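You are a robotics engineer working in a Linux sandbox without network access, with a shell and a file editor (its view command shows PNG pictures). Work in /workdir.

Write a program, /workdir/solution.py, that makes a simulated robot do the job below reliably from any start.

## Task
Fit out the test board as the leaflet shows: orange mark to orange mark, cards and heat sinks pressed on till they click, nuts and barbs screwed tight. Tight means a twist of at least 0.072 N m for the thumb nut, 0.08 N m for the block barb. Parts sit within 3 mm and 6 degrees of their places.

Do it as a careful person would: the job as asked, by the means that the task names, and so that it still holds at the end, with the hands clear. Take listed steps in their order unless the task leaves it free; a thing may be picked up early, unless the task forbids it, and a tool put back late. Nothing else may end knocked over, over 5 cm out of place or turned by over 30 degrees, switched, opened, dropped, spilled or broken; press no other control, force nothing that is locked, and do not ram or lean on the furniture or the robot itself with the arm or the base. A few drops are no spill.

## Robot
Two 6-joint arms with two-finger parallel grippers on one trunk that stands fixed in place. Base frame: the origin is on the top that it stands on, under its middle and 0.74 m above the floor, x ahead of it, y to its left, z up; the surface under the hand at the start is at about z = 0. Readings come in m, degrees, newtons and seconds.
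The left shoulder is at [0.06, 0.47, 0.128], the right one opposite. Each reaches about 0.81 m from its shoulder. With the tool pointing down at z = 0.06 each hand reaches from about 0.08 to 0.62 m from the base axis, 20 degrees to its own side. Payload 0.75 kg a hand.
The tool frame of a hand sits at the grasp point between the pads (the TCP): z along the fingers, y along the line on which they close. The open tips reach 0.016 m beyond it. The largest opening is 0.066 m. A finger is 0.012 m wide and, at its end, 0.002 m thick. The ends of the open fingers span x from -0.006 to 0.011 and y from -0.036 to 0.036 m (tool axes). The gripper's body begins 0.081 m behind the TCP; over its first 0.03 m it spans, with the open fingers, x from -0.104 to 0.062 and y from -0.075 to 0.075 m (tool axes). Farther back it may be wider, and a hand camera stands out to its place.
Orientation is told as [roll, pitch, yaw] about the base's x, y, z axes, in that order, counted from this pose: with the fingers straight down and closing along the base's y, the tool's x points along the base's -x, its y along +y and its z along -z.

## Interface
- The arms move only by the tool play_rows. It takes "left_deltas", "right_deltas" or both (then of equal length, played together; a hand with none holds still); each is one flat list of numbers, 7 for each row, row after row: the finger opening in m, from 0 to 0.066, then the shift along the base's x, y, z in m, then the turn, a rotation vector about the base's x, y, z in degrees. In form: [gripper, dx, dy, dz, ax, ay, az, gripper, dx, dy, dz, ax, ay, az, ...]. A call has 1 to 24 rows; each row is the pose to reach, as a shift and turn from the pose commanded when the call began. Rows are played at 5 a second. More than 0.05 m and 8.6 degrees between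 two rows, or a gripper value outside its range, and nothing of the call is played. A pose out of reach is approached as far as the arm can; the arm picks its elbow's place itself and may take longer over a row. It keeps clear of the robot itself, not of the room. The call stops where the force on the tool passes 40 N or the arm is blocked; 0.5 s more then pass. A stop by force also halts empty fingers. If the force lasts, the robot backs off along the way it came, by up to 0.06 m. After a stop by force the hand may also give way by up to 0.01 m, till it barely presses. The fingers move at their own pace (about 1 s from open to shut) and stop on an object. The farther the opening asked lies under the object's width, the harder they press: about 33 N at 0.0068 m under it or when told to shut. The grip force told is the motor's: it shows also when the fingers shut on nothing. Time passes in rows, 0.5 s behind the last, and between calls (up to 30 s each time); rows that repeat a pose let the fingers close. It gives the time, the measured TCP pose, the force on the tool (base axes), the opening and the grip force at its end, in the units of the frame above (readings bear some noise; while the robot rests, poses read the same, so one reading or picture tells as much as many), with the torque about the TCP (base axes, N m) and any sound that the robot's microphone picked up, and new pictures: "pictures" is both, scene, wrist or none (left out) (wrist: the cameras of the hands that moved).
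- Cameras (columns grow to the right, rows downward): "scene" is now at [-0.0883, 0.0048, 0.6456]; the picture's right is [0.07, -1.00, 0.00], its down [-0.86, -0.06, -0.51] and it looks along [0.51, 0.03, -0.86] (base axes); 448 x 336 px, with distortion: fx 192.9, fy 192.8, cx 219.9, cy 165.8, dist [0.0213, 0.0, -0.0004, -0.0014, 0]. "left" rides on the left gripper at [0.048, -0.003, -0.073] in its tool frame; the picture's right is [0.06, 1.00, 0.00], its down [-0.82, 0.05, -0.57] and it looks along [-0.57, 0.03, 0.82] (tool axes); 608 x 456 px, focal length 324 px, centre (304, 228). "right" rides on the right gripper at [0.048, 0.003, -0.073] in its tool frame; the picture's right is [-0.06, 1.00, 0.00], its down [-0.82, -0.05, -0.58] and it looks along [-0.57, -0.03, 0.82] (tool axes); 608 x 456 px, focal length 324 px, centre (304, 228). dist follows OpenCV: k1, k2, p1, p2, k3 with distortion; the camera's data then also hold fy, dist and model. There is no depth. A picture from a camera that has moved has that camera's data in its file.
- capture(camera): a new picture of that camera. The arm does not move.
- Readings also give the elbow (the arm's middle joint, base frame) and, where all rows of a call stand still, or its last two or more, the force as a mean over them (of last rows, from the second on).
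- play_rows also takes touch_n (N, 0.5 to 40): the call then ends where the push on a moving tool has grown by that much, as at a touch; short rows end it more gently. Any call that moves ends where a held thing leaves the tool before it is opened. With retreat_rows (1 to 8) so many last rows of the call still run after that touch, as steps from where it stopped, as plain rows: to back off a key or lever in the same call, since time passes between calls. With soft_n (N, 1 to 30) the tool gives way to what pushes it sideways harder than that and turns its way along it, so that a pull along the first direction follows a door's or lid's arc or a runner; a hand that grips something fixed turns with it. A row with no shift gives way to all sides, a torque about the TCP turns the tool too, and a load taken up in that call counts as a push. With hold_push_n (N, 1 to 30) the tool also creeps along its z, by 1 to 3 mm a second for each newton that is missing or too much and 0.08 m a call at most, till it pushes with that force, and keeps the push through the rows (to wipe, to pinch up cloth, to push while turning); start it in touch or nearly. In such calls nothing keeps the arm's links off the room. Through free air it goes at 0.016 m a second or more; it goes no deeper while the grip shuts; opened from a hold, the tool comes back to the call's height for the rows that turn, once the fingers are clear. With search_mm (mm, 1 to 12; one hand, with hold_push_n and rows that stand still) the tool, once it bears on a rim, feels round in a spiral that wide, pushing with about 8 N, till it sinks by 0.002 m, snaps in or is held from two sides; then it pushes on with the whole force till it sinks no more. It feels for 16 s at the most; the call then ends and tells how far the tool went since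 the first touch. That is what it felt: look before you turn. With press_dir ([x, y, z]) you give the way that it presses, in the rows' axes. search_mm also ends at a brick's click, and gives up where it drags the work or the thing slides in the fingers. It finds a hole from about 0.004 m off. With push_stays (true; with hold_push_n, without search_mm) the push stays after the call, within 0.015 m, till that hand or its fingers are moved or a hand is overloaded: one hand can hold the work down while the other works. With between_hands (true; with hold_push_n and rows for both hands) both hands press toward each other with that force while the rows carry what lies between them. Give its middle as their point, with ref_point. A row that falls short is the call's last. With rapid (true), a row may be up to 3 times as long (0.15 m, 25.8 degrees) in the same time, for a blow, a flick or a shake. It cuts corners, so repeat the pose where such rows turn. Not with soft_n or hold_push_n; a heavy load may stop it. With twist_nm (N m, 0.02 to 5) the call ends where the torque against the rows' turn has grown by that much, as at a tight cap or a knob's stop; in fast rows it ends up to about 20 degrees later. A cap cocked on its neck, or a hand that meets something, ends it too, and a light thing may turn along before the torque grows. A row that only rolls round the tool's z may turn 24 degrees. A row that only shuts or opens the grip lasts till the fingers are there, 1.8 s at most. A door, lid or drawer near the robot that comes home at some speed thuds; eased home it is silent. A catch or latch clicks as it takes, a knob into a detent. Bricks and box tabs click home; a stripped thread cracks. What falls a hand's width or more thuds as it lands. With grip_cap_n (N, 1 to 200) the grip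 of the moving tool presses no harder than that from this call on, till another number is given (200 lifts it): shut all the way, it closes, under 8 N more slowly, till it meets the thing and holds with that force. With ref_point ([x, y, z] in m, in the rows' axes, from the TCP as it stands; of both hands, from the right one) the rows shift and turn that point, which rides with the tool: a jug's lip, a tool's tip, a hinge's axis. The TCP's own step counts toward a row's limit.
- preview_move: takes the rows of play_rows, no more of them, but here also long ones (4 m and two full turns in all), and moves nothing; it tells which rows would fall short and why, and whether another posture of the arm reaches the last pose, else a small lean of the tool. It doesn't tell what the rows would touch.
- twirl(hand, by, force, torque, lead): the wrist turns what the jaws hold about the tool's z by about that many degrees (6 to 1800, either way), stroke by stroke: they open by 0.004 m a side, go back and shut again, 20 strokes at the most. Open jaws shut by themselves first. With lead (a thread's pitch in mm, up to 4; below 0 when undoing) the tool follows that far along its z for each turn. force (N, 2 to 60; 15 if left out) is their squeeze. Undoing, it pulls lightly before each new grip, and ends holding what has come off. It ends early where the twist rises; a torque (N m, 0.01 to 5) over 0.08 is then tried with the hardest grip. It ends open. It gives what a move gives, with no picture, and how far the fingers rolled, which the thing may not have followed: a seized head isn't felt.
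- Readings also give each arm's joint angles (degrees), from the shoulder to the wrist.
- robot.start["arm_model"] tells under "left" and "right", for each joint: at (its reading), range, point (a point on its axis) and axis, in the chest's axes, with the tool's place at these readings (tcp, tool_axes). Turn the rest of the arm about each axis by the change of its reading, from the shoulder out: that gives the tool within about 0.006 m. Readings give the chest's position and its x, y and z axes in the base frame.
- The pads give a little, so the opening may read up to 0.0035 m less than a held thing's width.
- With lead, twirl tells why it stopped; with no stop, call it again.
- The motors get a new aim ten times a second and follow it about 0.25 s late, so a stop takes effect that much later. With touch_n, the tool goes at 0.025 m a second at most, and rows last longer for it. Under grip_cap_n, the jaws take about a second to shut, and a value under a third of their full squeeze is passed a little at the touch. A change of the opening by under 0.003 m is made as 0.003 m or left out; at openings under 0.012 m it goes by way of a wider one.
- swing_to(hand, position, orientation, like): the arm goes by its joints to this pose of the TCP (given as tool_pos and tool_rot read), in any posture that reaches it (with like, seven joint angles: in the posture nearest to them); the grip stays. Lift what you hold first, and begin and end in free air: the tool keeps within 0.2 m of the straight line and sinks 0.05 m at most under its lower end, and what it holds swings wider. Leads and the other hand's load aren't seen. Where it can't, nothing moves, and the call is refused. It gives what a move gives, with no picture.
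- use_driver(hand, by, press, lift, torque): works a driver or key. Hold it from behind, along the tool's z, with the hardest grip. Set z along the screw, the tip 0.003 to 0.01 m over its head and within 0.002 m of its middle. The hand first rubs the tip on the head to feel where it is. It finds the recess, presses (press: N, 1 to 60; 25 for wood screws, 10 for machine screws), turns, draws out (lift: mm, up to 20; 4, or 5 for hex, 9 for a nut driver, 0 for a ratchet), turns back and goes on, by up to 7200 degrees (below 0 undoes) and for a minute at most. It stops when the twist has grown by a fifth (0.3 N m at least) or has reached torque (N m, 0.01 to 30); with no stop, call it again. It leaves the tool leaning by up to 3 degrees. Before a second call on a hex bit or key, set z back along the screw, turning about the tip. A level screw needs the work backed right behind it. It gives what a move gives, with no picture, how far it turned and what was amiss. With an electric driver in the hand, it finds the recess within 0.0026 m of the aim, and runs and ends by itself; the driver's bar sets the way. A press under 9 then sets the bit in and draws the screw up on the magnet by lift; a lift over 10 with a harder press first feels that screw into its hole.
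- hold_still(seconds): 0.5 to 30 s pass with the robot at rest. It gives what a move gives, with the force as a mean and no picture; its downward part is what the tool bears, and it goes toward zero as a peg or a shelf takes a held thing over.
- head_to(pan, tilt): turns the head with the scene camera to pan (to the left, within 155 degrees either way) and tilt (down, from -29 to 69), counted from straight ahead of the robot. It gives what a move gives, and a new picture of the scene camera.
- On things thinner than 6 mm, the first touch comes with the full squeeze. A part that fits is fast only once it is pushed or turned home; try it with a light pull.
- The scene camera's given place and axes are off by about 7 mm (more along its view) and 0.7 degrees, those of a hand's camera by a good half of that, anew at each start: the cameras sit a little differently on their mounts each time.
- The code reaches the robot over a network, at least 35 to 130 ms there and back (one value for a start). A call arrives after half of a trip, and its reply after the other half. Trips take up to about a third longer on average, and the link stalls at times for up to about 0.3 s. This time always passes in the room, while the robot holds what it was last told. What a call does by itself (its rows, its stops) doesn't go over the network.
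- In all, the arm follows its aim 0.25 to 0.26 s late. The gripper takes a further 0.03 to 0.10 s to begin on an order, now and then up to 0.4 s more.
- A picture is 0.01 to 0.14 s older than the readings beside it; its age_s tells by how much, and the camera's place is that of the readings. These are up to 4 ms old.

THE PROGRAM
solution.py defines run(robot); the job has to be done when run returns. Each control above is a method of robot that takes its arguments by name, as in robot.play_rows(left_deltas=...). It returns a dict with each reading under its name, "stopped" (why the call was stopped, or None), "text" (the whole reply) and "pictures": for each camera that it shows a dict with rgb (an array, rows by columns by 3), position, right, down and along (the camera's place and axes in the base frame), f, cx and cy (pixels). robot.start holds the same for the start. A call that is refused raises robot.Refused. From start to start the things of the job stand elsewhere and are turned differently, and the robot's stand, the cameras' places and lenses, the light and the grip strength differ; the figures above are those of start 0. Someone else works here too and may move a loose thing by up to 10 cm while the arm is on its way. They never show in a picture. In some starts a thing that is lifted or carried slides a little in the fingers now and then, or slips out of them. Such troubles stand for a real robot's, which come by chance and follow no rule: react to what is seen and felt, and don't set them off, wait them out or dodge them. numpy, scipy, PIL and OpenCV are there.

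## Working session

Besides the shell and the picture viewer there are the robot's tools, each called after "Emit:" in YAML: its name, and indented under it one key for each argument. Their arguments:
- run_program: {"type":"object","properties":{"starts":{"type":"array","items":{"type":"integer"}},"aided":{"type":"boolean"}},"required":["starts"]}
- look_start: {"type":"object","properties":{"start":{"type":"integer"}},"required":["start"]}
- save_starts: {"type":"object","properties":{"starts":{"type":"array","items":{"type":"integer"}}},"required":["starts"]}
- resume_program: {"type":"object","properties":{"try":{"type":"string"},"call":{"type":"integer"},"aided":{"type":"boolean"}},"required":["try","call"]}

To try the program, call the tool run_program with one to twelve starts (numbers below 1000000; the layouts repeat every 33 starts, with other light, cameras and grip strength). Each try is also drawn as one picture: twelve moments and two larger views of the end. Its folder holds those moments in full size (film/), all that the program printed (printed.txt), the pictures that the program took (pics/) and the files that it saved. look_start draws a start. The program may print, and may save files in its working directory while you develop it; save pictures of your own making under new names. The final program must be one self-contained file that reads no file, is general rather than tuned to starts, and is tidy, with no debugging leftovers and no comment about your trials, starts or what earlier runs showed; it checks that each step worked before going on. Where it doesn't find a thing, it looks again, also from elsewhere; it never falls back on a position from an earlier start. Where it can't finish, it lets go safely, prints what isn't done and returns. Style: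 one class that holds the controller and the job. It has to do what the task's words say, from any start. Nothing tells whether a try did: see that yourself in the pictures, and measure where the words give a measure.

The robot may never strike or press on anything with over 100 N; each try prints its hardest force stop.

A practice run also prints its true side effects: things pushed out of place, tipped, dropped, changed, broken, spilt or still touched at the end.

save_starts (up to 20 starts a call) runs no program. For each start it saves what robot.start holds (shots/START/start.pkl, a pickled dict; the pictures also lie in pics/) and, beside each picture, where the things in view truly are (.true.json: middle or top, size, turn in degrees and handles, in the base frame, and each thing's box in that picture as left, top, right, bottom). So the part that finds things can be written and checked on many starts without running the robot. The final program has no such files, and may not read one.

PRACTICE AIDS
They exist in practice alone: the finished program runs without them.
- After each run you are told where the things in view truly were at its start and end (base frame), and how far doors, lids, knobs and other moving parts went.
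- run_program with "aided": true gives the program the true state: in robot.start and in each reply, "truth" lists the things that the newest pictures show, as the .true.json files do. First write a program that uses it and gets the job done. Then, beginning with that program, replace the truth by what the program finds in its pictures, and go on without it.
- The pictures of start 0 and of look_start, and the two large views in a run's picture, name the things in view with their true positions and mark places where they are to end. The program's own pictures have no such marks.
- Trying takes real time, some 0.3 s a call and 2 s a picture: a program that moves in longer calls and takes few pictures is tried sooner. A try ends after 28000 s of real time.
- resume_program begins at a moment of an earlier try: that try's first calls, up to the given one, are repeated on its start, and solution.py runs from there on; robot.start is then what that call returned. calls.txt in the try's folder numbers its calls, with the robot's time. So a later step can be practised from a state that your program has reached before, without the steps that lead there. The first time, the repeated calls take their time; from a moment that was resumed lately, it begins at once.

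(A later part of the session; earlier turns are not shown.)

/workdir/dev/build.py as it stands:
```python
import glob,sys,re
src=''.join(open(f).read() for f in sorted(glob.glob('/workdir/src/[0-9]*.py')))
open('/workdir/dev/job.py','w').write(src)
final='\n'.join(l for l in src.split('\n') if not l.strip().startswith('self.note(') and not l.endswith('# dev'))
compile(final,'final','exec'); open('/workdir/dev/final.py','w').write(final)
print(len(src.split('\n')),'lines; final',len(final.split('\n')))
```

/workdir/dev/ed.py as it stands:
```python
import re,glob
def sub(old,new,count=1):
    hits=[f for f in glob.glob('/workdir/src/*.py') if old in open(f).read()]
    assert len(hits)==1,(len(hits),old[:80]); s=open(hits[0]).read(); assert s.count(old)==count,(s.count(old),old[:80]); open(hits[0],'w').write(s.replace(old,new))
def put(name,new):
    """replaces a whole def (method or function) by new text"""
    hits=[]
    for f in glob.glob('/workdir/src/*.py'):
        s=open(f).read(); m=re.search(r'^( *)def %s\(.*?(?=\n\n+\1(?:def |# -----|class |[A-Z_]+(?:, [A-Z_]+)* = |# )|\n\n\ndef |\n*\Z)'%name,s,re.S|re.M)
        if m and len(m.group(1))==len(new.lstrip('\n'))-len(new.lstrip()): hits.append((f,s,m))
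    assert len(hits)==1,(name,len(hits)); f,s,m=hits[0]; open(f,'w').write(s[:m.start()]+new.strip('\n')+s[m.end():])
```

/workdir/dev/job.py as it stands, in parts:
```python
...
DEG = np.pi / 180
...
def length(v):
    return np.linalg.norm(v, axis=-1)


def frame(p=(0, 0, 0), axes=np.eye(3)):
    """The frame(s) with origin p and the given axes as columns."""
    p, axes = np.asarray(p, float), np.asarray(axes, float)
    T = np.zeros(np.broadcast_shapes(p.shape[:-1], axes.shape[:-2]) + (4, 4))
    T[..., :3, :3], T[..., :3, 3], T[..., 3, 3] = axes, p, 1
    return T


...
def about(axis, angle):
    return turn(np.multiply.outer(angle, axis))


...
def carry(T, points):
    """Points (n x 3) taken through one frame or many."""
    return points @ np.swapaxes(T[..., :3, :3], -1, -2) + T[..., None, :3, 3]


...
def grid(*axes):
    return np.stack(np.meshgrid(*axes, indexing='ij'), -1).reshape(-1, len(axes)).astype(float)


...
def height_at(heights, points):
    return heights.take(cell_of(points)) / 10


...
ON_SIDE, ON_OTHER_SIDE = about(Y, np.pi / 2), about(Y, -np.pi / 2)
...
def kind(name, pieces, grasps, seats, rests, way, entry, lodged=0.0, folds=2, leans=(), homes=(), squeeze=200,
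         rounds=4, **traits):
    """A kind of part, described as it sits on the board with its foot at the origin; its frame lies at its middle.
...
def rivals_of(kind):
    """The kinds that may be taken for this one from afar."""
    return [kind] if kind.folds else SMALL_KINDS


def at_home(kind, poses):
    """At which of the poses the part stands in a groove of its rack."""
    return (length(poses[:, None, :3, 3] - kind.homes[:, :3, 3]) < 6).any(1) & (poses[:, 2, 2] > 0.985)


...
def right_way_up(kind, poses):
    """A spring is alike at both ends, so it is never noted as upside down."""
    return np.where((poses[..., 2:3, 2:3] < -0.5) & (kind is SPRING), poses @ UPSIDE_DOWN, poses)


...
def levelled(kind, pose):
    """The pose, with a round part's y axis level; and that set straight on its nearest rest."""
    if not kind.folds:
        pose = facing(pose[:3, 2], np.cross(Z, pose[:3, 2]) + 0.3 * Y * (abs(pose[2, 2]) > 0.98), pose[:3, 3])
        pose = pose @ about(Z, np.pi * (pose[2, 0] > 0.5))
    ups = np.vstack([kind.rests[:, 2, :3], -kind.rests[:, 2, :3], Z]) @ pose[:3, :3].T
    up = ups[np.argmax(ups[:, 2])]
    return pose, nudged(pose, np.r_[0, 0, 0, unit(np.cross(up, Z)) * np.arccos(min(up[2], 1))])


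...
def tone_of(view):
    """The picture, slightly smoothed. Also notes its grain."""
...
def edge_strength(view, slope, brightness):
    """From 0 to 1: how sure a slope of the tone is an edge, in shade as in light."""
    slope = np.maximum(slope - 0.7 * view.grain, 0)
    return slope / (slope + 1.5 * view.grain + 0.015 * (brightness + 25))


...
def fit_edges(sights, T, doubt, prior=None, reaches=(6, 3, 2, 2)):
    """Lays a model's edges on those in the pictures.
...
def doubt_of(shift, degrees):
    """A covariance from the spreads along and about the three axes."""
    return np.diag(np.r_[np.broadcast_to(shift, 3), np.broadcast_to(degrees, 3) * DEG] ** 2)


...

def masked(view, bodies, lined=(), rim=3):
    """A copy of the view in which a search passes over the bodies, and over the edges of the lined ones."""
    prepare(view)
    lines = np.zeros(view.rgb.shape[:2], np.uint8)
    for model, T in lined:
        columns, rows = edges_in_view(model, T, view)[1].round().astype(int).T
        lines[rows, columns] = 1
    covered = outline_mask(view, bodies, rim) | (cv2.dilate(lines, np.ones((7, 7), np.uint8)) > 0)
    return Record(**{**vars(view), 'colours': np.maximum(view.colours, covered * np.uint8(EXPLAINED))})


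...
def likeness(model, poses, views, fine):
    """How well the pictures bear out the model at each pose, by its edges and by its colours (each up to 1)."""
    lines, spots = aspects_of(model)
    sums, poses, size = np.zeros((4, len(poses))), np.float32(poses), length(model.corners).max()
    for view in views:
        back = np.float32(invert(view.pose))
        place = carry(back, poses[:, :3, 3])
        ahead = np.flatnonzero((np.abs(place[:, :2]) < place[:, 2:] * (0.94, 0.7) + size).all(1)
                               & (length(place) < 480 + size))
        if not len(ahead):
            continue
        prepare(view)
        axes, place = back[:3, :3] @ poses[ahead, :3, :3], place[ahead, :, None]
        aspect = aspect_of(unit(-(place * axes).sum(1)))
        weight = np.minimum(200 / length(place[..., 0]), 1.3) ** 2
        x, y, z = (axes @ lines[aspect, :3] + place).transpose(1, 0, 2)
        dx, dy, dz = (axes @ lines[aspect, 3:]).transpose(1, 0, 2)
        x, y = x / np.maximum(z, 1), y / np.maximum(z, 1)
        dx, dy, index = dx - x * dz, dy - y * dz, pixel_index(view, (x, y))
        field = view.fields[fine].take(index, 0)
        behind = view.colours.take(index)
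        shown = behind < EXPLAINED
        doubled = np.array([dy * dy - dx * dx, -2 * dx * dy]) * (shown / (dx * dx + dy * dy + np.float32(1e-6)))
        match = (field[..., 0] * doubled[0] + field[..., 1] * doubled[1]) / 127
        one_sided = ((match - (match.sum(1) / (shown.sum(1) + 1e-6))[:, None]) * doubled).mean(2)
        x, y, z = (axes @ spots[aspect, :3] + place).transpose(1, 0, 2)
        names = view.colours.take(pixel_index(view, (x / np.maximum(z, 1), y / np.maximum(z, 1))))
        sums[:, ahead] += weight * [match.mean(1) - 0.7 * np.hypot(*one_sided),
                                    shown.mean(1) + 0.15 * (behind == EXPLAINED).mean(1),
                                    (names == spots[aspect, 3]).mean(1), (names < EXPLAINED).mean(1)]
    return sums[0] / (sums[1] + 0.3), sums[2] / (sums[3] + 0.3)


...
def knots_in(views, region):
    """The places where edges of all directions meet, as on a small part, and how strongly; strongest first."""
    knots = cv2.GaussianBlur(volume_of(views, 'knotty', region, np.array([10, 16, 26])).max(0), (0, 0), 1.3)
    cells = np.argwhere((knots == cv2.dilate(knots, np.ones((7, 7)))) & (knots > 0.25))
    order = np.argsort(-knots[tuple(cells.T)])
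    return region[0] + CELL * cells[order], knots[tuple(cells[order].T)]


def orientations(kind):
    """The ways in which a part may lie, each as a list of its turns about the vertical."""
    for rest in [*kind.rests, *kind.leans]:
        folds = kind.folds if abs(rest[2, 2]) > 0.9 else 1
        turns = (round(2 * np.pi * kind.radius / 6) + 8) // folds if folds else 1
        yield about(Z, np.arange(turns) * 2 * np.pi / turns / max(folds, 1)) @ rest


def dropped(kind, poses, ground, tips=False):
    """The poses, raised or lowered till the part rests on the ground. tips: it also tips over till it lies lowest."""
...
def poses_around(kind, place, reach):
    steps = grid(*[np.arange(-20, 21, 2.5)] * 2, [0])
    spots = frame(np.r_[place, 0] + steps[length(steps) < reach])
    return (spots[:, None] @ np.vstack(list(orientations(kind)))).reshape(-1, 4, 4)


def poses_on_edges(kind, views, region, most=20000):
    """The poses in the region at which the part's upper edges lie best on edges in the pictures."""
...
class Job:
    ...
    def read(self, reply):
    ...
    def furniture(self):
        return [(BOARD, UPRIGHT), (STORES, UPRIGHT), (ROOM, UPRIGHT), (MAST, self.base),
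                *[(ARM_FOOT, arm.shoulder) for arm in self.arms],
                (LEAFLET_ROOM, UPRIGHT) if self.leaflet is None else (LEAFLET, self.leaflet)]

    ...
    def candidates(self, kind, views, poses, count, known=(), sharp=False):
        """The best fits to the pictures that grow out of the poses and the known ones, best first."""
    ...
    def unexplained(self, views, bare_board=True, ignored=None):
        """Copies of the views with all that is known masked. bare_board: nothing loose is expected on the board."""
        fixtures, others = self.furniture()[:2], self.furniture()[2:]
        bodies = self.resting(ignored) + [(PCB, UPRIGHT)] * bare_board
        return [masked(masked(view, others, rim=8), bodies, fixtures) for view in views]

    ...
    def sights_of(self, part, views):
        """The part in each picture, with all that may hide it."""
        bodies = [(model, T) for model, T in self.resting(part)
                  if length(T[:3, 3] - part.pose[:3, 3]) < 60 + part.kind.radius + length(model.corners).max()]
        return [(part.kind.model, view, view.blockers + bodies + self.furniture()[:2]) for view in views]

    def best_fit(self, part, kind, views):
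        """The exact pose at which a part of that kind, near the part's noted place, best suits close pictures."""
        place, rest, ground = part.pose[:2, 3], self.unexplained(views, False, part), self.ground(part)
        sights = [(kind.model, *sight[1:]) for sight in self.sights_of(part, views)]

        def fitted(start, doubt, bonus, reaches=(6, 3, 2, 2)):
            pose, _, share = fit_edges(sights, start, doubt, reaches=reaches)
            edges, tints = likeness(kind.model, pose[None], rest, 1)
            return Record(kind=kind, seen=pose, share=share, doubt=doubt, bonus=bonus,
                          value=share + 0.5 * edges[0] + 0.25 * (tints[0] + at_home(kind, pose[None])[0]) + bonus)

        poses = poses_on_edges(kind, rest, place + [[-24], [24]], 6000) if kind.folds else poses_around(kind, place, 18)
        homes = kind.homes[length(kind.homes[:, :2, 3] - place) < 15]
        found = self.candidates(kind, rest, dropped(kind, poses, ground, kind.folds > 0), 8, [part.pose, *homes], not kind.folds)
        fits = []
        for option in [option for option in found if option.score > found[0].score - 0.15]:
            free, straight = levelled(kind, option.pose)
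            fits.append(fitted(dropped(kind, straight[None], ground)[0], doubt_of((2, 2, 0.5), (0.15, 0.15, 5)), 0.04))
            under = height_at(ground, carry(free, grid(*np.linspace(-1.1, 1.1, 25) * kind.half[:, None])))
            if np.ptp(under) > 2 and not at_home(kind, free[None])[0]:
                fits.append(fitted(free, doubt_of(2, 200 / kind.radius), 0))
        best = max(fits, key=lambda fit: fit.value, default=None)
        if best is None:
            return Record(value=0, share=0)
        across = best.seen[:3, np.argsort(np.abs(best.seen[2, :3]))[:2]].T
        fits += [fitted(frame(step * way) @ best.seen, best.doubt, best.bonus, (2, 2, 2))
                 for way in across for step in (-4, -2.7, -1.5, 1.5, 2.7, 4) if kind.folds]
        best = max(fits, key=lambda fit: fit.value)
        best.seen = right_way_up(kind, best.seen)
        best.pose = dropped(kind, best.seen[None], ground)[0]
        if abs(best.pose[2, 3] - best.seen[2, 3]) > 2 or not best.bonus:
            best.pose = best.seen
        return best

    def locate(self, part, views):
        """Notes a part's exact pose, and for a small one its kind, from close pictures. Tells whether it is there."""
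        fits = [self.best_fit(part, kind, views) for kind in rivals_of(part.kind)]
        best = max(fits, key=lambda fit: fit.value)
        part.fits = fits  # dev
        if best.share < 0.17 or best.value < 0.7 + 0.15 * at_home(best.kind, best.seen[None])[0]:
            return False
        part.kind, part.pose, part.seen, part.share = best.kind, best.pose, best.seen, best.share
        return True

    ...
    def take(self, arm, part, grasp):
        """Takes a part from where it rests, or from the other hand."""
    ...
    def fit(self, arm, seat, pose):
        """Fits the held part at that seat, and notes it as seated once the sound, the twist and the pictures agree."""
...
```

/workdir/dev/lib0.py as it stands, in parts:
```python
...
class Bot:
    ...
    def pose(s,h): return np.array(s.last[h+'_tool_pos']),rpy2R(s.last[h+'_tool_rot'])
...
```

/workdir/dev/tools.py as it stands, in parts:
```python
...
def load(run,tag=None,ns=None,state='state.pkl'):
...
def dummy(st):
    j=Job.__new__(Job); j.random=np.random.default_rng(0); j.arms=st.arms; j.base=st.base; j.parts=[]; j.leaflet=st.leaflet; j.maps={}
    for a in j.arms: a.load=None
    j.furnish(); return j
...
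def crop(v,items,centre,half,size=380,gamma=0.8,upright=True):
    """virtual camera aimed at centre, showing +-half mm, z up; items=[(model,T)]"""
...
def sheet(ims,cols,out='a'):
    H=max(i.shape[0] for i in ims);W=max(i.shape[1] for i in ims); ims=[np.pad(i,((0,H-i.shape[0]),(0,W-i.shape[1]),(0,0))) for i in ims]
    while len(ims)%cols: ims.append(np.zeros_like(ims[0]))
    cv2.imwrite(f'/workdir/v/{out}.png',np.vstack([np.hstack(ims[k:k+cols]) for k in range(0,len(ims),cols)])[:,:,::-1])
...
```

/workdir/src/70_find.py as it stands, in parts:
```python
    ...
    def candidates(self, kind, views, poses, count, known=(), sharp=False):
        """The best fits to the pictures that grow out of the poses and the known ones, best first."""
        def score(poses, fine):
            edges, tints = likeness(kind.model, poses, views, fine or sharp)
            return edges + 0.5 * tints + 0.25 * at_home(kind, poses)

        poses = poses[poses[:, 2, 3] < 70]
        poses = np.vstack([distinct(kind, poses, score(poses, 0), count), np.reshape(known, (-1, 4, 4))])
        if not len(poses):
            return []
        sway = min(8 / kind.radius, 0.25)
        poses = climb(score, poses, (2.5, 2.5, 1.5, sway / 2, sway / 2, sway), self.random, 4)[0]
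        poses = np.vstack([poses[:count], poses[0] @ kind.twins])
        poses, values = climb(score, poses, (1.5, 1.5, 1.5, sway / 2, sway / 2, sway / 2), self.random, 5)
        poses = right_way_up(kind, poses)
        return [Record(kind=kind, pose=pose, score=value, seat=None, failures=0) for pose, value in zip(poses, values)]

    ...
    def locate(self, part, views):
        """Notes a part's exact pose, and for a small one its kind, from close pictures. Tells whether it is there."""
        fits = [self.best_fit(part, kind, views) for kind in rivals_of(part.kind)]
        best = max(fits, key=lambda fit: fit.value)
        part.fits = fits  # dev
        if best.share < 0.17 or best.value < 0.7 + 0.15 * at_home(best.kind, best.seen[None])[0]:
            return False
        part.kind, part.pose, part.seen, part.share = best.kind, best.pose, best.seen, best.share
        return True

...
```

View /workdir/v/a.png

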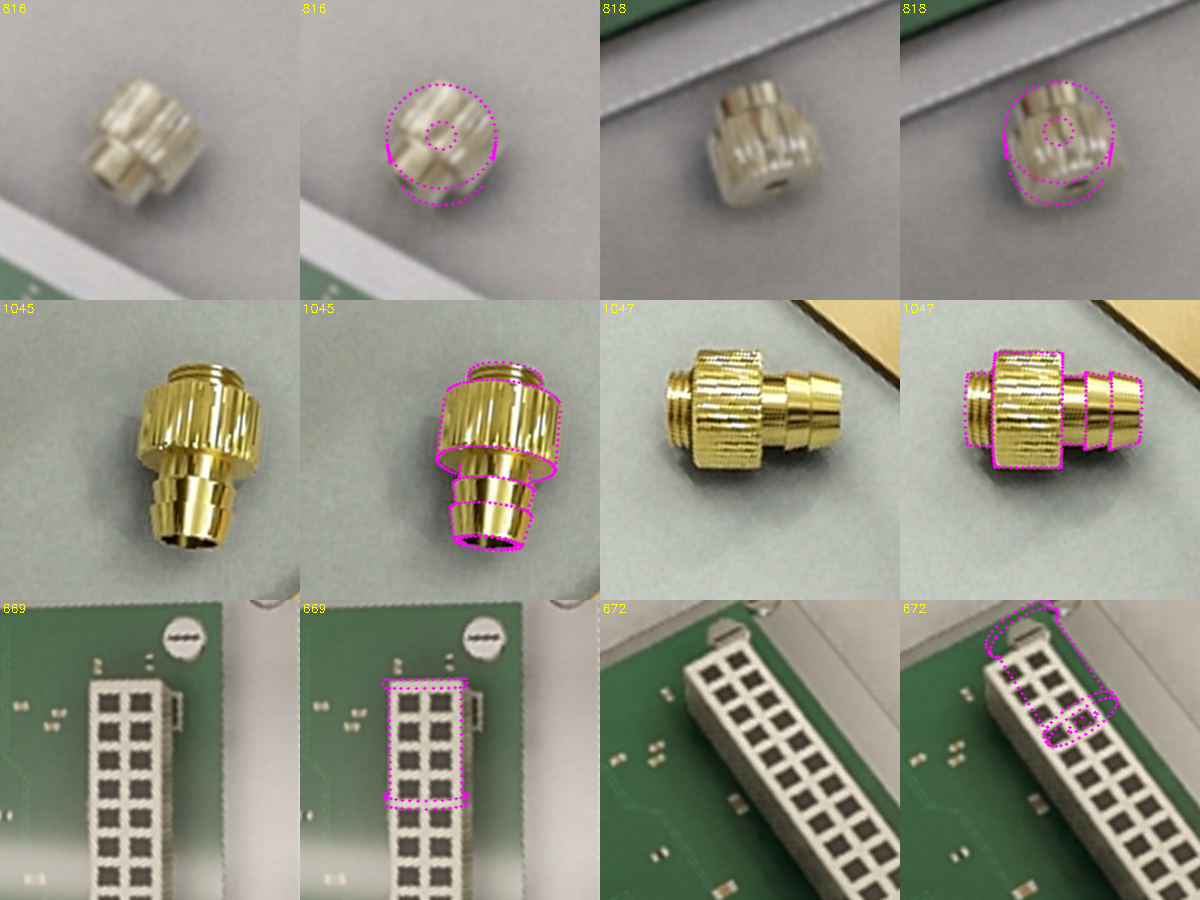

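```bash
cd /workdir/dev; cat > e12.py <<'EOF'
"""benchmark of locate on small parts: real and false candidates"""
from tools import *
import re,multiprocessing as mp
def events():
    E=[]
    for d in sorted(glob.glob('/workdir/runs/'+os.environ.get('R','02[2-7]')+'_*')):
        if not os.path.exists(d+'/out.txt'): continue
        for line in open(d+'/out.txt'):
            m=re.match(r'\s*(\d+) (examined|not found|doubtful).*?(mounting spring|thumb nut|block barb) at \[(.*?)\]',line)
            if m:
                e=(os.path.basename(d),int(m.group(1)),m.group(3),np.array(m.group(4).split(),float))
                if sum(o[0]==e[0] and length(o[3]-e[3])<6 for o in E)<3: E.append(e)
    return E
def one(e):
    run,n,name,p=e
    try: V,st=load(run,ns=range(n-6,n+1))
    except Exception: return None
    V=V[-2:]
    if not V or V[-1].n!=n: return None
    j=dummy(st); j.parts=[Record(kind=KIND[k],pose=T,seat=s) for k,T,s in V[-1].parts]; R=np.random.default_rng(n)
    near=[q for q in j.parts if length(q.pose[:2,3]-p[:2])<9 and q.seat is None and not q.kind.folds]
    part=near[0] if near else Record(kind=KIND[name],seat=None)
    part.pose=frame(p+np.r_[R.normal(0,3,2),0])
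    t=time.process_time(); ok=j.locate(part,V); t=time.process_time()-t
    c=[(np.array(x['centre'])*1000+st.shift,x) for x in V[-1].truth if x['name'] in('mounting spring','thumb nut','block barb')]
    c=[(a,x) for a,x in c if length(a[:2]-p[:2])<14 and not any(q.seat is not None and length(q.pose[:3,3]-a)<5 for q in j.parts)]
    f=max(part.fits,key=lambda f:f.value); second=sorted(f.value for f in part.fits)[-2]
    if not hasattr(f,'seen'): return None
    real=bool(c); a,x=min(c,key=lambda c:length(c[0]-f.seen[:3,3])) if c else (None,None)
    tilt=np.degrees(np.arccos(np.clip(f.pose[2,2],-1,1)))
    right=real and f.kind.name==x['name'] and length(a-f.pose[:3,3])<2.5 and min(abs(tilt-x['tilt']),abs(180-tilt-x['tilt']) if x['name']=='mounting spring' else 99)<10
    return dict(run=run,n=n,p=p,ok=ok,real=real,right=right,value=f.value,second=second,share=f.share,t=t,kind=f.kind.name,seen=f.seen,true=x and (x['name'],a,x['tilt']),nv=len(V),tilt=tilt,extra=getattr(f,'extra',None))
if __name__=='__main__':
    E=events(); 
    with mp.Pool(2) as P: R=[r for r in P.map(one,E,4) if r]
    pickle.dump(R,open('/tmp/e12.pk','wb'))
    good=np.array([r['value'] for r in R if r['right']]); false=np.array([r['value'] for r in R if not r['real']])
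    print('right',len(good),np.percentile(good,[0,2,5,10,50]),'false',len(false),np.percentile(false,[50,90,95,98,100]),'wrong',sum(r['real'] and not r['right'] for r in R),'cpu %.1f'%np.mean([r['t'] for r in R]))
    ims=[]
    for r in R:
        if r['real'] and not(r['right'] and r['ok']) or not r['real'] and r['ok']:
            print(r['run'],r['n'],'ok' if r['ok'] else '--','real' if r['real'] else 'FALSE',r['kind'],'%.2f %.2f %.2f'%(r['value'],r['second'],r['share']),r['seen'][:3,3].round(1),'tilt %.0f'%r['tilt'],r['true'],r['nv'],r['extra'])
            V,st=load(r['run'],ns=range(r['n']-6,r['n']+1)); ims+=[crop(v,[(KIND[r['kind']].model,r['seen'])],r['p'],28,200,0.9) for v in V[-2:]]
    if ims: sheet(ims[:40],8)
EOF
export OMP_NUM_THREADS=1 OPENBLAS_NUM_THREADS=1; time python3 e12.py
```

```text
right 152 [0.59 0.71 0.75 0.77 0.98] false 334 [0.46 0.58 0.61 0.65 0.79] wrong 24 cpu 1.3
022_start0 100 -- real thumb nut 0.58 0.58 0.23 [-109.1   24.8    7.8] tilt 0 ('thumb nut', array([-110.,   22.,    8.]), 90) 2 None
022_start0 105 -- real block barb 0.67 0.38 0.37 [  13.9 -299.    13.9] tilt 90 ('block barb', array([  14., -299.,   14.]), 90) 2 None
022_start0 276 -- real thumb nut 0.64 0.53 0.28 [-110.2   24.3    7.6] tilt 0 ('thumb nut', array([-110.,   22.,    8.]), 90) 2 None
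022_start0 448 -- real mounting spring 0.63 0.60 0.31 [-109.5   25.9    6.2] tilt 90 ('thumb nut', array([-110.,   22.,    8.]), 90) 2 None
022_start4 104 -- real thumb nut 0.43 0.42 0.18 [ -31.4 -347.3   13.3] tilt 90 ('block barb', array([ -36., -337.,   14.]), 90) 2 None
022_start4 140 -- real block barb 0.51 0.38 0.31 [ -60.8 -321.    23.6] tilt 11 ('mounting spring', array([ -84., -301.,   13.]), 0) 2 None
024_start1 183 -- real thumb nut 0.67 0.57 0.32 [177.8 -90.3   7.7] tilt 0 ('thumb nut', array([178., -93.,   8.]), 90) 2 None
024_start1 195 -- real thumb nut 0.64 0.60 0.27 [178.1 -89.8   7.6] tilt 0 ('thumb nut', array([178., -93.,   8.]), 90) 2 None
026_start1 529 -- real thumb nut 0.55 0.51 0.22 [178.8 -88.4   8.5] tilt 13 ('thumb nut', array([178., -93.,   8.]), 90) 2 None
026_start1 726 ok FALSE mounting spring 0.72 0.53 0.39 [-76.6 101.   18.9] tilt 105 None 2 None
026_start1 1073 -- real block barb 0.48 0.45 0.22 [ 22.1 -66.1  24.6] tilt 90 ('block barb', array([ 23., -68.,  27.]), 74) 2 None
026_start1 1271 -- real block barb 0.47 0.42 0.24 [ 22.7 -72.1  29.5] tilt 87 ('block barb', array([ 23., -68.,  27.]), 74) 2 None
026_start1 1276 -- real block barb 0.54 0.47 0.24 [ -1.1 -32.4  64.3] tilt 0 ('block barb', array([ -1., -34.,  69.]), 18) 2 None
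026_start1 1764 -- real block barb 0.44 0.42 0.19 [41.3 12.7 25.1] tilt 90 ('block barb', array([48., 10., 25.]), 105) 2 None
026_start7 66 -- real block barb 0.50 0.49 0.22 [-121.7 -169.1   14.8] tilt 0 ('block barb', array([-118., -171.,   10.]), 90) 2 None
027_start11 104 -- real block barb 0.59 0.49 0.31 [  69.4 -140.4    7.2] tilt 165 ('block barb', array([  67., -144.,   12.]), 114) 2 None
027_start11 108 -- real thumb nut 0.47 0.44 0.24 [ 173.7 -347.8    8.5] tilt 90 ('block barb', array([ 180., -352.,   10.]), 90) 2 None
027_start11 112 -- real block barb 0.59 0.46 0.33 [ 180.6 -352.6    8.5] tilt 90 ('block barb', array([ 180., -352.,   10.]), 90) 2 None
027_start11 415 -- real mounting spring 0.58 0.41 0.31 [-91.3 -98.4  20.6] tilt 16 ('mounting spring', array([ -88., -100.,   14.]), 0) 2 None
027_start11 743 -- real thumb nut 0.45 0.43 0.20 [  59.3 -146.4   19.3] tilt 102 ('block barb', array([  67., -144.,   12.]), 114) 2 None
027_start11 818 -- real mounting spring 0.60 0.60 0.23 [-115.5   58.8    4.8] tilt 90 ('thumb nut', array([-109.,   58.,    8.]), 90) 2 None
027_start14 103 -- real thumb nut 0.47 0.45 0.19 [  93.5 -170.     8.8] tilt 90 ('block barb', array([ 102., -164.,   10.]), 90) 2 None
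027_start20 249 -- real mounting spring 0.44 0.43 0.13 [   2.5 -149.3   21.3] tilt 97 ('thumb nut', array([  14., -162.,    8.]), 0) 2 None
027_start20 824 -- real mounting spring 0.40 0.36 0.25 [ -16.8 -248.6   29.3] tilt 5 ('mounting spring', array([ -11., -247.,   13.]), 0) 2 None
027_start20 832 ok FALSE mounting spring 0.79 0.71 0.54 [ 126.7 -110.2   17.8] tilt 4 None 2 None
027_start23 993 -- real mounting spring 0.69 0.62 0.30 [ 106.6 -217.6    6.5] tilt 90 ('thumb nut', array([ 106., -218.,    8.]), 90) 2 None
027_start5 98 -- real block barb 0.42 0.42 0.17 [ 147.7 -204.     9.8] tilt 90 ('block barb', array([ 148., -210.,   10.]), 90) 2 None
027_start6 104 -- real block barb 0.66 0.45 0.35 [ 116.2 -180.1    9.4] tilt 90 ('block barb', array([ 116., -180.,   10.]), 90) 2 None
027_start8 98 -- real thumb nut 0.55 0.51 0.29 [-174.7  -14.3    7.5] tilt 0 ('block barb', array([-182.,  -13.,   10.]), 90) 2 None
real	6m2.795s
user	11m53.316s
sys	0m0.841s
```

```bash
cd /workdir/dev; cat > /tmp/s.py <<'EOF'
from tools import *
R=pickle.load(open('/tmp/e12.pk','rb'))
for r in R:
    if r['real'] and not(r['right'] and r['ok']) and 80<r['true'][2]<100:
        V,st=load(r['run'],ns=range(r['n']-6,r['n']+1)); V=V[-2:]; j=dummy(st); name,c,_=r['true']; K=KIND[name]
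        x=min([x for x in V[-1].truth if x['name']==name],key=lambda x:length(np.array(x['centre'])*1000+st.shift-c))
        rest=j.unexplained(V,False,None); sights=[(K.model,v,v.blockers+j.furniture()[:2]) for v in V]; out=[]
        for yaw in np.arange(0,360,15):
            T=frame(c)@about(Z,yaw*DEG)@ON_SIDE; T,_,sh=fit_edges(sights,T,doubt_of((2,2,.5),(.15,.15,5))); out.append((sh,yaw,T))
        out.sort(key=lambda o:-o[0]); sh,yaw,T=out[0]
        print(r['run'],r['n'],name,'share',[(round(o[0],2),o[1]) for o in out[:4]],'fine %.2f %.2f'%tuple(x[0] for x in likeness(K.model,T[None],rest,1)),'coarse %.2f'%likeness(K.model,T[None],rest,0)[0][0],'dist',(T[:3,3]-r['p']).round(),'| got %.2f %.2f'%(r['value'],r['share']))
EOF
PYTHONPATH=.:$PYTHONPATH python3 /tmp/s.py | sed 's/np.float64//g; s/np.int64//g'
```

```text
022_start0 100 thumb nut share [((0.41), (165)), ((0.41), (180)), ((0.41), (195)), ((0.27), (15))] fine 0.20 0.88 coarse 0.07 dist [ 6. -1. -1.] | got 0.58 0.23
022_start0 105 block barb share [((0.38), (315)), ((0.37), (300)), ((0.26), (330)), ((0.25), (135))] fine 0.21 0.64 coarse 0.01 dist [ 0.  0. -0.] | got 0.67 0.37
022_start0 276 thumb nut share [((0.39), (180)), ((0.39), (165)), ((0.38), (195)), ((0.3), (75))] fine 0.13 0.85 coarse -0.04 dist [-2. -8. -1.] | got 0.64 0.28
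022_start0 448 thumb nut share [((0.4), (165)), ((0.39), (195)), ((0.39), (180)), ((0.29), (75))] fine 0.23 0.90 coarse 0.03 dist [ 0. -0. -1.] | got 0.63 0.31
022_start4 104 block barb share [((0.36), (150)), ((0.36), (135)), ((0.35), (165)), ((0.21), (45))] fine -0.04 0.57 coarse -0.16 dist [-7. -0. -0.] | got 0.43 0.18
024_start1 183 thumb nut share [((0.46), (0)), ((0.45), (345)), ((0.44), (15)), ((0.29), (90))] fine 0.30 0.92 coarse 0.10 dist [ 0.  0. -1.] | got 0.67 0.32
024_start1 195 thumb nut share [((0.48), (345)), ((0.48), (0)), ((0.29), (90)), ((0.28), (75))] fine 0.31 0.91 coarse 0.12 dist [ 0. -0. -1.] | got 0.64 0.27
026_start1 529 thumb nut share [((0.34), (0)), ((0.34), (345)), ((0.33), (15)), ((0.28), (90))] fine 0.21 0.89 coarse 0.05 dist [ 7. -7.  1.] | got 0.55 0.22
026_start7 66 block barb share [((0.48), (345)), ((0.48), (0)), ((0.25), (180)), ((0.25), (165))] fine 0.21 0.85 coarse -0.00 dist [ 0. -0. -0.] | got 0.50 0.22
027_start11 108 block barb share [((0.41), (150)), ((0.41), (165)), ((0.36), (135)), ((0.19), (330))] fine 0.27 0.64 coarse 0.05 dist [ 6. -9.  1.] | got 0.47 0.24
027_start11 112 block barb share [((0.33), (165)), ((0.32), (150)), ((0.21), (240)), ((0.18), (135))] fine 0.13 0.60 coarse -0.04 dist [-9.  0.  1.] | got 0.59 0.33
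027_start11 818 thumb nut share [((0.31), (180)), ((0.31), (165)), ((0.26), (75)), ((0.26), (90))] fine 0.17 0.90 coarse 0.06 dist [ 1. -4. -1.] | got 0.60 0.23
027_start14 103 block barb share [((0.48), (165)), ((0.48), (150)), ((0.24), (345)), ((0.23), (330))] fine 0.19 0.69 coarse -0.09 dist [-0.  0.  0.] | got 0.47 0.19
027_start23 993 thumb nut share [((0.4), (300)), ((0.4), (270)), ((0.39), (285)), ((0.28), (15))] fine 0.17 0.92 coarse -0.01 dist [ 0. -0. -2.] | got 0.69 0.30
027_start5 98 block barb share [((0.43), (270)), ((0.43), (285)), ((0.26), (90)), ((0.22), (300))] fine 0.22 0.83 coarse -0.02 dist [-0. -0. -0.] | got 0.42 0.17
027_start6 104 block barb share [((0.35), (180)), ((0.35), (195)), ((0.35), (210)), ((0.24), (15))] fine 0.14 0.81 coarse -0.09 dist [-0. -1.  2.] | got 0.66 0.35
027_start8 98 block barb share [((0.53), (15)), ((0.52), (345)), ((0.52), (0)), ((0.3), (180))] fine 0.26 0.80 coarse 0.05 dist [ 0. -0.  0.] | got 0.55 0.29
```

```bash
cd /workdir/dev; cat > /tmp/x.py <<'EOF'
from ed import *
put('best_fit','''
    def best_fit(self, part, kind, views):
        """The exact pose at which a part of that kind, near the part's noted place, best suits close pictures."""
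        place, rest, ground = part.pose[:2, 3], self.unexplained(views, False, part), self.ground(part)
        sights, fits = [(kind.model, *sight[1:]) for sight in self.sights_of(part, views)], []
        flat, loose = doubt_of((2, 2, 0.5), (0.15, 0.15, 8)), doubt_of(2, 200 / kind.radius)

        def attempt(start, doubt, reaches=(6, 3, 2, 2)):
            seen, _, share = fit_edges(sights, start, doubt, reaches=reaches)
            edges, tints = likeness(kind.model, seen[None], rest, 1)
            pose, home = dropped(kind, seen[None], ground)[0], at_home(kind, seen[None])[0]
            adrift = abs(pose[2, 3] - seen[2, 3]) * (not home)
            value = share + 0.5 * edges[0] + 0.25 * (tints[0] + home) + 0.04 * (doubt is flat) - 0.02 * np.clip(adrift - 2, 0, 6)
            fits.append(Record(kind=kind, seen=seen, pose=pose if doubt is flat and adrift < 2 else seen, share=share,
                               doubt=doubt, value=value))

        def both_ways(pose):
            free, straight = levelled(kind, pose)
            attempt(dropped(kind, straight[None], ground)[0], flat)
            under = height_at(ground, carry(free, grid(*np.linspace(-1.1, 1.1, 25) * kind.half[:, None])))
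            if np.ptp(under) > 2 and not at_home(kind, free[None])[0]:
                attempt(free, loose)

        def best():
            return max(fits, key=lambda fit: fit.value, default=Record(value=0, share=0))

        poses = poses_on_edges(kind, rest, place + [[-24], [24]], 6000) if kind.folds else poses_around(kind, place, 18)
        homes = kind.homes[length(kind.homes[:, :2, 3] - place) < 15]
        found = self.candidates(kind, rest, dropped(kind, poses, ground, kind.folds > 0), 8, [part.pose, *homes], not kind.folds)
        for option in found:
            if option.score > found[0].score - 0.15:
                both_ways(option.pose)
        if fits and not kind.folds:
            spots = np.c_[np.vstack([best().seen[:2, 3], knots_in(rest, place + [[-24], [24]])[0][:1]]), np.zeros(2)[:1].repeat(1 + bool(len(knots_in(rest, place + [[-24], [24]])[0])))]
            for pose in dropped(kind, (frame(spots)[:, None] @ np.vstack(list(orientations(kind, 10)))).reshape(-1, 4, 4), ground, True):
                both_ways(pose)
        for steps in ((2.5, 5, 9), (1.5, 2.7, 4)) * bool(fits):
            start = best()
            for way in start.seen[:3, np.argsort(np.abs(start.seen[2, :3]))[:2]].T:
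                for step in (*steps, *np.negative(steps)):
                    attempt(frame(step * way) @ start.seen, start.doubt, (3, 2, 2))
        return best()
''')
sub('''        part.kind, part.pose, part.seen, part.share = best.kind, best.pose, best.seen, best.share''','''        part.pose, part.seen = right_way_up(best.kind, np.array([best.pose, best.seen]))
        part.kind, part.share = best.kind, best.share''')
sub('''def orientations(kind):
    """The ways in which a part may lie, each as a list of its turns about the vertical."""''','''def orientations(kind, step=6):
    """The ways in which a part may lie, each as a list of its turns about the vertical, about a step apart at its rim."""''')
sub("kind.radius / 6) + 8) // folds","kind.radius / step) + 48 // step) // folds")
EOF
PYTHONPATH=. python3 /tmp/x.py; cd ..; python3 dev/build.py; cd dev; python3 - <<'EOF'
s=open('e12.py').read()
s=s.replace("    E=events(); \n","""    E=events()
    if os.environ.get('HARD'):
        old=pickle.load(open('/tmp/e12_0.pk','rb')); keep={(r['run'],r['n']) for r in old if r['real'] and (not r['right'] or r['value']<0.8) or not r['real'] and r['value']>0.57}; E=[e for e in E if e[:2] in keep]
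""").replace("'/tmp/e12.pk','wb'","'/tmp/e12_1.pk','wb'")
open('e12.py','w').write(s)
EOF
cp /tmp/e12.pk /tmp/e12_0.pk; export OMP_NUM_THREADS=1 OPENBLAS_NUM_THREADS=1; time HARD=1 python3 e12.py
```

```text
2460 lines; final 2438
right 29 [0.59 0.64 0.68 0.71 0.77] false 40 [0.6  0.68 0.74 0.88 0.95] wrong 17 cpu 5.0
022_start0 105 -- real block barb 0.68 0.47 0.38 [  13.9 -299.    14. ] tilt 90 ('block barb', array([  14., -299.,   14.]), 90) 2 None
022_start4 104 -- real thumb nut 0.44 0.40 0.18 [ -31.4 -347.3   13.5] tilt 90 ('block barb', array([ -36., -337.,   14.]), 90) 2 None
022_start4 140 -- real block barb 0.51 0.37 0.31 [ -60.8 -321.    23.6] tilt 11 ('mounting spring', array([ -84., -301.,   13.]), 0) 2 None
024_start1 183 -- real thumb nut 0.67 0.59 0.31 [177.8 -90.3   7.8] tilt 0 ('thumb nut', array([178., -93.,   8.]), 90) 2 None
024_start1 195 -- real thumb nut 0.66 0.61 0.27 [178.  -90.    7.8] tilt 0 ('thumb nut', array([178., -93.,   8.]), 90) 2 None
026_start1 529 -- real mounting spring 0.56 0.54 0.32 [179.1 -89.6   7.2] tilt 96 ('thumb nut', array([178., -93.,   8.]), 90) 2 None
026_start1 1073 -- real block barb 0.54 0.45 0.28 [ 22.3 -66.4  27.4] tilt 90 ('block barb', array([ 23., -68.,  27.]), 74) 2 None
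026_start1 1271 -- real block barb 0.49 0.42 0.21 [ 23.6 -66.2  27.2] tilt 90 ('block barb', array([ 23., -68.,  27.]), 74) 2 None
026_start1 1276 -- real block barb 0.58 0.49 0.24 [ -0.9 -32.6  64.3] tilt 0 ('block barb', array([ -1., -34.,  69.]), 18) 2 None
026_start1 1327 ok FALSE mounting spring 0.95 0.37 0.89 [-63.8 104.4  10.5] tilt 94 None 2 None
026_start1 1764 -- real block barb 0.44 0.42 0.19 [48.4  9.9 24.9] tilt 90 ('block barb', array([48., 10., 25.]), 105) 2 None
027_start11 112 -- real block barb 0.59 0.50 0.33 [ 180.6 -352.6    8.5] tilt 90 ('block barb', array([ 180., -352.,   10.]), 90) 2 None
027_start11 743 -- real thumb nut 0.46 0.44 0.24 [  61.5 -145.3   26.6] tilt 90 ('block barb', array([  67., -144.,   12.]), 114) 2 None
027_start11 818 -- real mounting spring 0.64 0.61 0.26 [-115.4   58.7    4. ] tilt 90 ('thumb nut', array([-109.,   58.,    8.]), 90) 2 None
027_start14 103 -- real block barb 0.49 0.47 0.31 [ 109.6 -167.4   10.1] tilt 90 ('block barb', array([ 102., -164.,   10.]), 90) 2 None
027_start20 249 -- real mounting spring 0.45 0.43 0.18 [  -1.7 -144.3    5. ] tilt 90 ('thumb nut', array([  14., -162.,    8.]), 0) 2 None
027_start20 281 ok FALSE thumb nut 0.71 0.57 0.35 [  99.3 -112.2   38.1] tilt 90 None 2 None
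027_start20 678 ok FALSE thumb nut 0.73 0.64 0.44 [ 119.7 -110.3   37.8] tilt 98 None 2 None
027_start20 824 -- real mounting spring 0.39 0.33 0.25 [ -16.8 -248.6   29.3] tilt 5 ('mounting spring', array([ -11., -247.,   13.]), 0) 2 None
027_start20 882 ok FALSE mounting spring 0.86 0.48 0.96 [ 96.9 -57.8  20.2] tilt 99 None 2 None
027_start23 993 ok real mounting spring 0.70 0.64 0.31 [ 106.5 -217.7    6.6] tilt 90 ('thumb nut', array([ 106., -218.,    8.]), 90) 2 None
027_start5 98 -- real block barb 0.45 0.43 0.22 [ 148.2 -205.6   14.6] tilt 0 ('block barb', array([ 148., -210.,   10.]), 90) 2 None
027_start6 104 -- real block barb 0.67 0.49 0.37 [ 116.1 -180.2    9.5] tilt 90 ('block barb', array([ 116., -180.,   10.]), 90) 2 None
027_start8 98 -- real thumb nut 0.56 0.54 0.30 [-174.8  -14.3    7.1] tilt 0 ('block barb', array([-182.,  -13.,   10.]), 90) 2 None
real	3m43.699s
user	7m15.508s
sys	0m0.395s
```

```bash
cd /workdir/dev; cat > /tmp/x.py <<'EOF'
from ed import *
sub('''        field = view.fields[fine].take(index, 0)
''','')
sub('''        match = (field[..., 0] * doubled[0] + field[..., 1] * doubled[1]) / 127
''','''        if fine < 2:
            match = (np.moveaxis(view.fields[fine].take(index, 0), -1, 0) * doubled).sum(0) / 127
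        else:
            match = strokes_in(view)[index, np.rint(np.arctan2(*doubled[::-1]) * 4 / np.pi).astype(int)] * shown / 255
''')
sub('''    """How well the pictures bear out the model at each pose, by its edges and by its colours (each up to 1)."""''','''    """How well the pictures bear out the model at each pose, by its edges and by its colours (each up to 1).

    fine: 0 goes by the edges' main direction around each point, 1 by that right at it, 2 by any edge close to it."""''')
sub('''def masked(view, bodies''','''def strokes_in(view):
    """For each pixel and for eight directions: the strongest edge close by, from 0 to 255."""
    if not hasattr(view, 'strokes'):
        tone = tone_of(view).astype(np.float32)
        across, down = cv2.Sobel(tone, -1, 1, 0, scale=1 / 8), cv2.Sobel(tone, -1, 0, 1, scale=1 / 8)
        slopes = [length(across * float(np.cos(k * np.pi / 8)) + down * float(np.sin(k * np.pi / 8))) for k in range(8)]
        view.strokes = np.dstack([cv2.dilate(np.uint8(255 * edge_strength(view, slopes[k] - 2 * slopes[k - 4], tone[..., 1]) ** 2),
                                             np.ones((3, 3), np.uint8)) for k in range(8)]).reshape(-1, 8)
    return view.strokes


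def masked(view, bodies''')
put('distinct','''
def distinct(kind, poses, values, count, crowd=3):
    """The best of the poses that differ from each other, no more than a crowd in one place."""
    chosen = []
    while len(chosen) < count and len(values) and values.max() > 0:
        best = poses[np.argmax(values)]
        chosen.append(best)
        away, axes = length(poses[:, :3, 3] - best[:3, 3]), np.einsum('nij,ij->nj', poses[:, :3, :3], best[:3, :3])
        heading = (1, axes[:, 0], np.abs(axes[:, 0]))[kind.folds]
        crowded = sum(length(pose[:3, 3] - best[:3, 3]) < 14 for pose in chosen) >= crowd
        alike = (away < (7 if crowd < count else 3)) & (axes[:, 2] > 0.85) & (heading > 0.85)
        values = np.where(alike | (away < 14) & crowded, 0, values)
    return np.reshape(chosen, (-1, 4, 4))
''')
s=open('/workdir/src/70_find.py').read()
a=s.index("        if fits and not kind.folds:"); b=s.index("        for steps in ((2.5")
s=s[:a]+'''        if not kind.folds:
            edges, tints = likeness(kind.model, poses, rest, 2)
            for pose in distinct(kind, poses, edges + 0.25 * tints, 8, 8):
                both_ways(pose)
'''+s[b:]
open('/workdir/src/70_find.py','w').write(s)
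sub('''        found = self.candidates(kind, rest, dropped(kind, poses, ground, kind.folds > 0), 8, [part.pose, *homes], not kind.folds)
''','''        poses = dropped(kind, poses, ground, kind.folds > 0)
        found = self.candidates(kind, rest, poses, 8, [part.pose, *homes], not kind.folds)
''')
sub('''            adrift = abs(pose[2, 3] - seen[2, 3]) * (not home)
            value = share + 0.5 * edges[0] + 0.25 * (tints[0] + home) + 0.04 * (doubt is flat) - 0.02 * np.clip(adrift - 2, 0, 6)
''','''            adrift = abs(np.clip(pose[2, 3] - seen[2, 3], -6, 20)) * (not home)
            value = share + 0.5 * edges[0] + 0.25 * (tints[0] + home) + 0.04 * (doubt is flat) - 0.03 * max(adrift - 2, 0)
''')
sub('''def orientations(kind, step=6):
    """The ways in which a part may lie, each as a list of its turns about the vertical, about a step apart at its rim."""''','''def orientations(kind):
    """The ways in which a part may lie, each as a list of its turns about the vertical."""''')
sub("kind.radius / step) + 48 // step) // folds","kind.radius / 6) + 8) // folds")
sub("def best_fit(self, part, kind, views):","def best_fit(self, part, kind, views, rest):")
sub('''        place, rest, ground = part.pose[:2, 3], self.unexplained(views, False, part), self.ground(part)''','''        place, ground = part.pose[:2, 3], self.ground(part)''')
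sub('''        fits = [self.best_fit(part, kind, views) for kind in rivals_of(part.kind)]''','''        rest = self.unexplained(views, False, part)
        fits = [self.best_fit(part, kind, views, rest) for kind in rivals_of(part.kind)]''')
sub("np.arange(-20, 21, 2.5)","np.arange(-20, 21, 2)")
EOF
PYTHONPATH=. python3 /tmp/x.py; cd ..; python3 dev/build.py; cd dev; export OMP_NUM_THREADS=1 OPENBLAS_NUM_THREADS=1; time HARD=1 python3 e12.py
```

```text
2478 lines; final 2456
right 37 [0.53 0.57 0.66 0.68 0.77] false 40 [0.59 0.65 0.66 0.67 0.69] wrong 9 cpu 3.2
022_start0 105 -- real block barb 0.68 0.55 0.38 [  13.9 -299.    14. ] tilt 90 ('block barb', array([  14., -299.,   14.]), 90) 2 None
022_start4 104 -- real block barb 0.53 0.44 0.36 [ -35.5 -336.4   14.7] tilt 90 ('block barb', array([ -36., -337.,   14.]), 90) 2 None
022_start4 140 -- real block barb 0.46 0.37 0.25 [ -62.6 -321.7   23. ] tilt 177 ('mounting spring', array([ -84., -301.,   13.]), 0) 2 None
026_start1 529 -- real mounting spring 0.59 0.55 0.31 [179.  -89.6   7.3] tilt 85 ('thumb nut', array([178., -93.,   8.]), 90) 2 None
026_start1 1073 -- real block barb 0.69 0.49 0.43 [ 22.9 -68.5  26.5] tilt 74 ('block barb', array([ 23., -68.,  27.]), 74) 2 None
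026_start1 1271 -- real block barb 0.49 0.43 0.22 [ 24.1 -65.2  28.6] tilt 0 ('block barb', array([ 23., -68.,  27.]), 74) 2 None
026_start1 1276 -- real block barb 0.55 0.49 0.23 [ -1.1 -32.5  64.5] tilt 0 ('block barb', array([ -1., -34.,  69.]), 18) 2 None
026_start1 1764 -- real block barb 0.49 0.46 0.22 [41.2 12.  24.5] tilt 90 ('block barb', array([48., 10., 25.]), 105) 2 None
027_start11 104 -- real thumb nut 0.53 0.52 0.36 [  73.5 -141.2    8.8] tilt 108 ('block barb', array([  67., -144.,   12.]), 114) 2 None
027_start11 112 -- real block barb 0.59 0.49 0.33 [ 180.6 -352.5    8.4] tilt 90 ('block barb', array([ 180., -352.,   10.]), 90) 2 None
027_start11 743 -- real thumb nut 0.46 0.42 0.16 [  60.3 -138.5   27.9] tilt 90 ('block barb', array([  67., -144.,   12.]), 114) 2 None
027_start11 818 -- real thumb nut 0.67 0.63 0.32 [-109.4   57.8    8.8] tilt 90 ('thumb nut', array([-109.,   58.,    8.]), 90) 2 None
027_start20 249 -- real thumb nut 0.44 0.42 0.18 [  14.2 -142.3    8.8] tilt 90 ('thumb nut', array([  14., -162.,    8.]), 0) 2 None
027_start20 824 -- real mounting spring 0.37 0.35 0.24 [ -16.8 -248.6   29.3] tilt 5 ('mounting spring', array([ -11., -247.,   13.]), 0) 2 None
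027_start6 104 -- real block barb 0.67 0.49 0.36 [ 116.1 -180.1    9.6] tilt 90 ('block barb', array([ 116., -180.,   10.]), 90) 2 None
real	2m22.145s
user	4m37.789s
sys	0m0.700s
```

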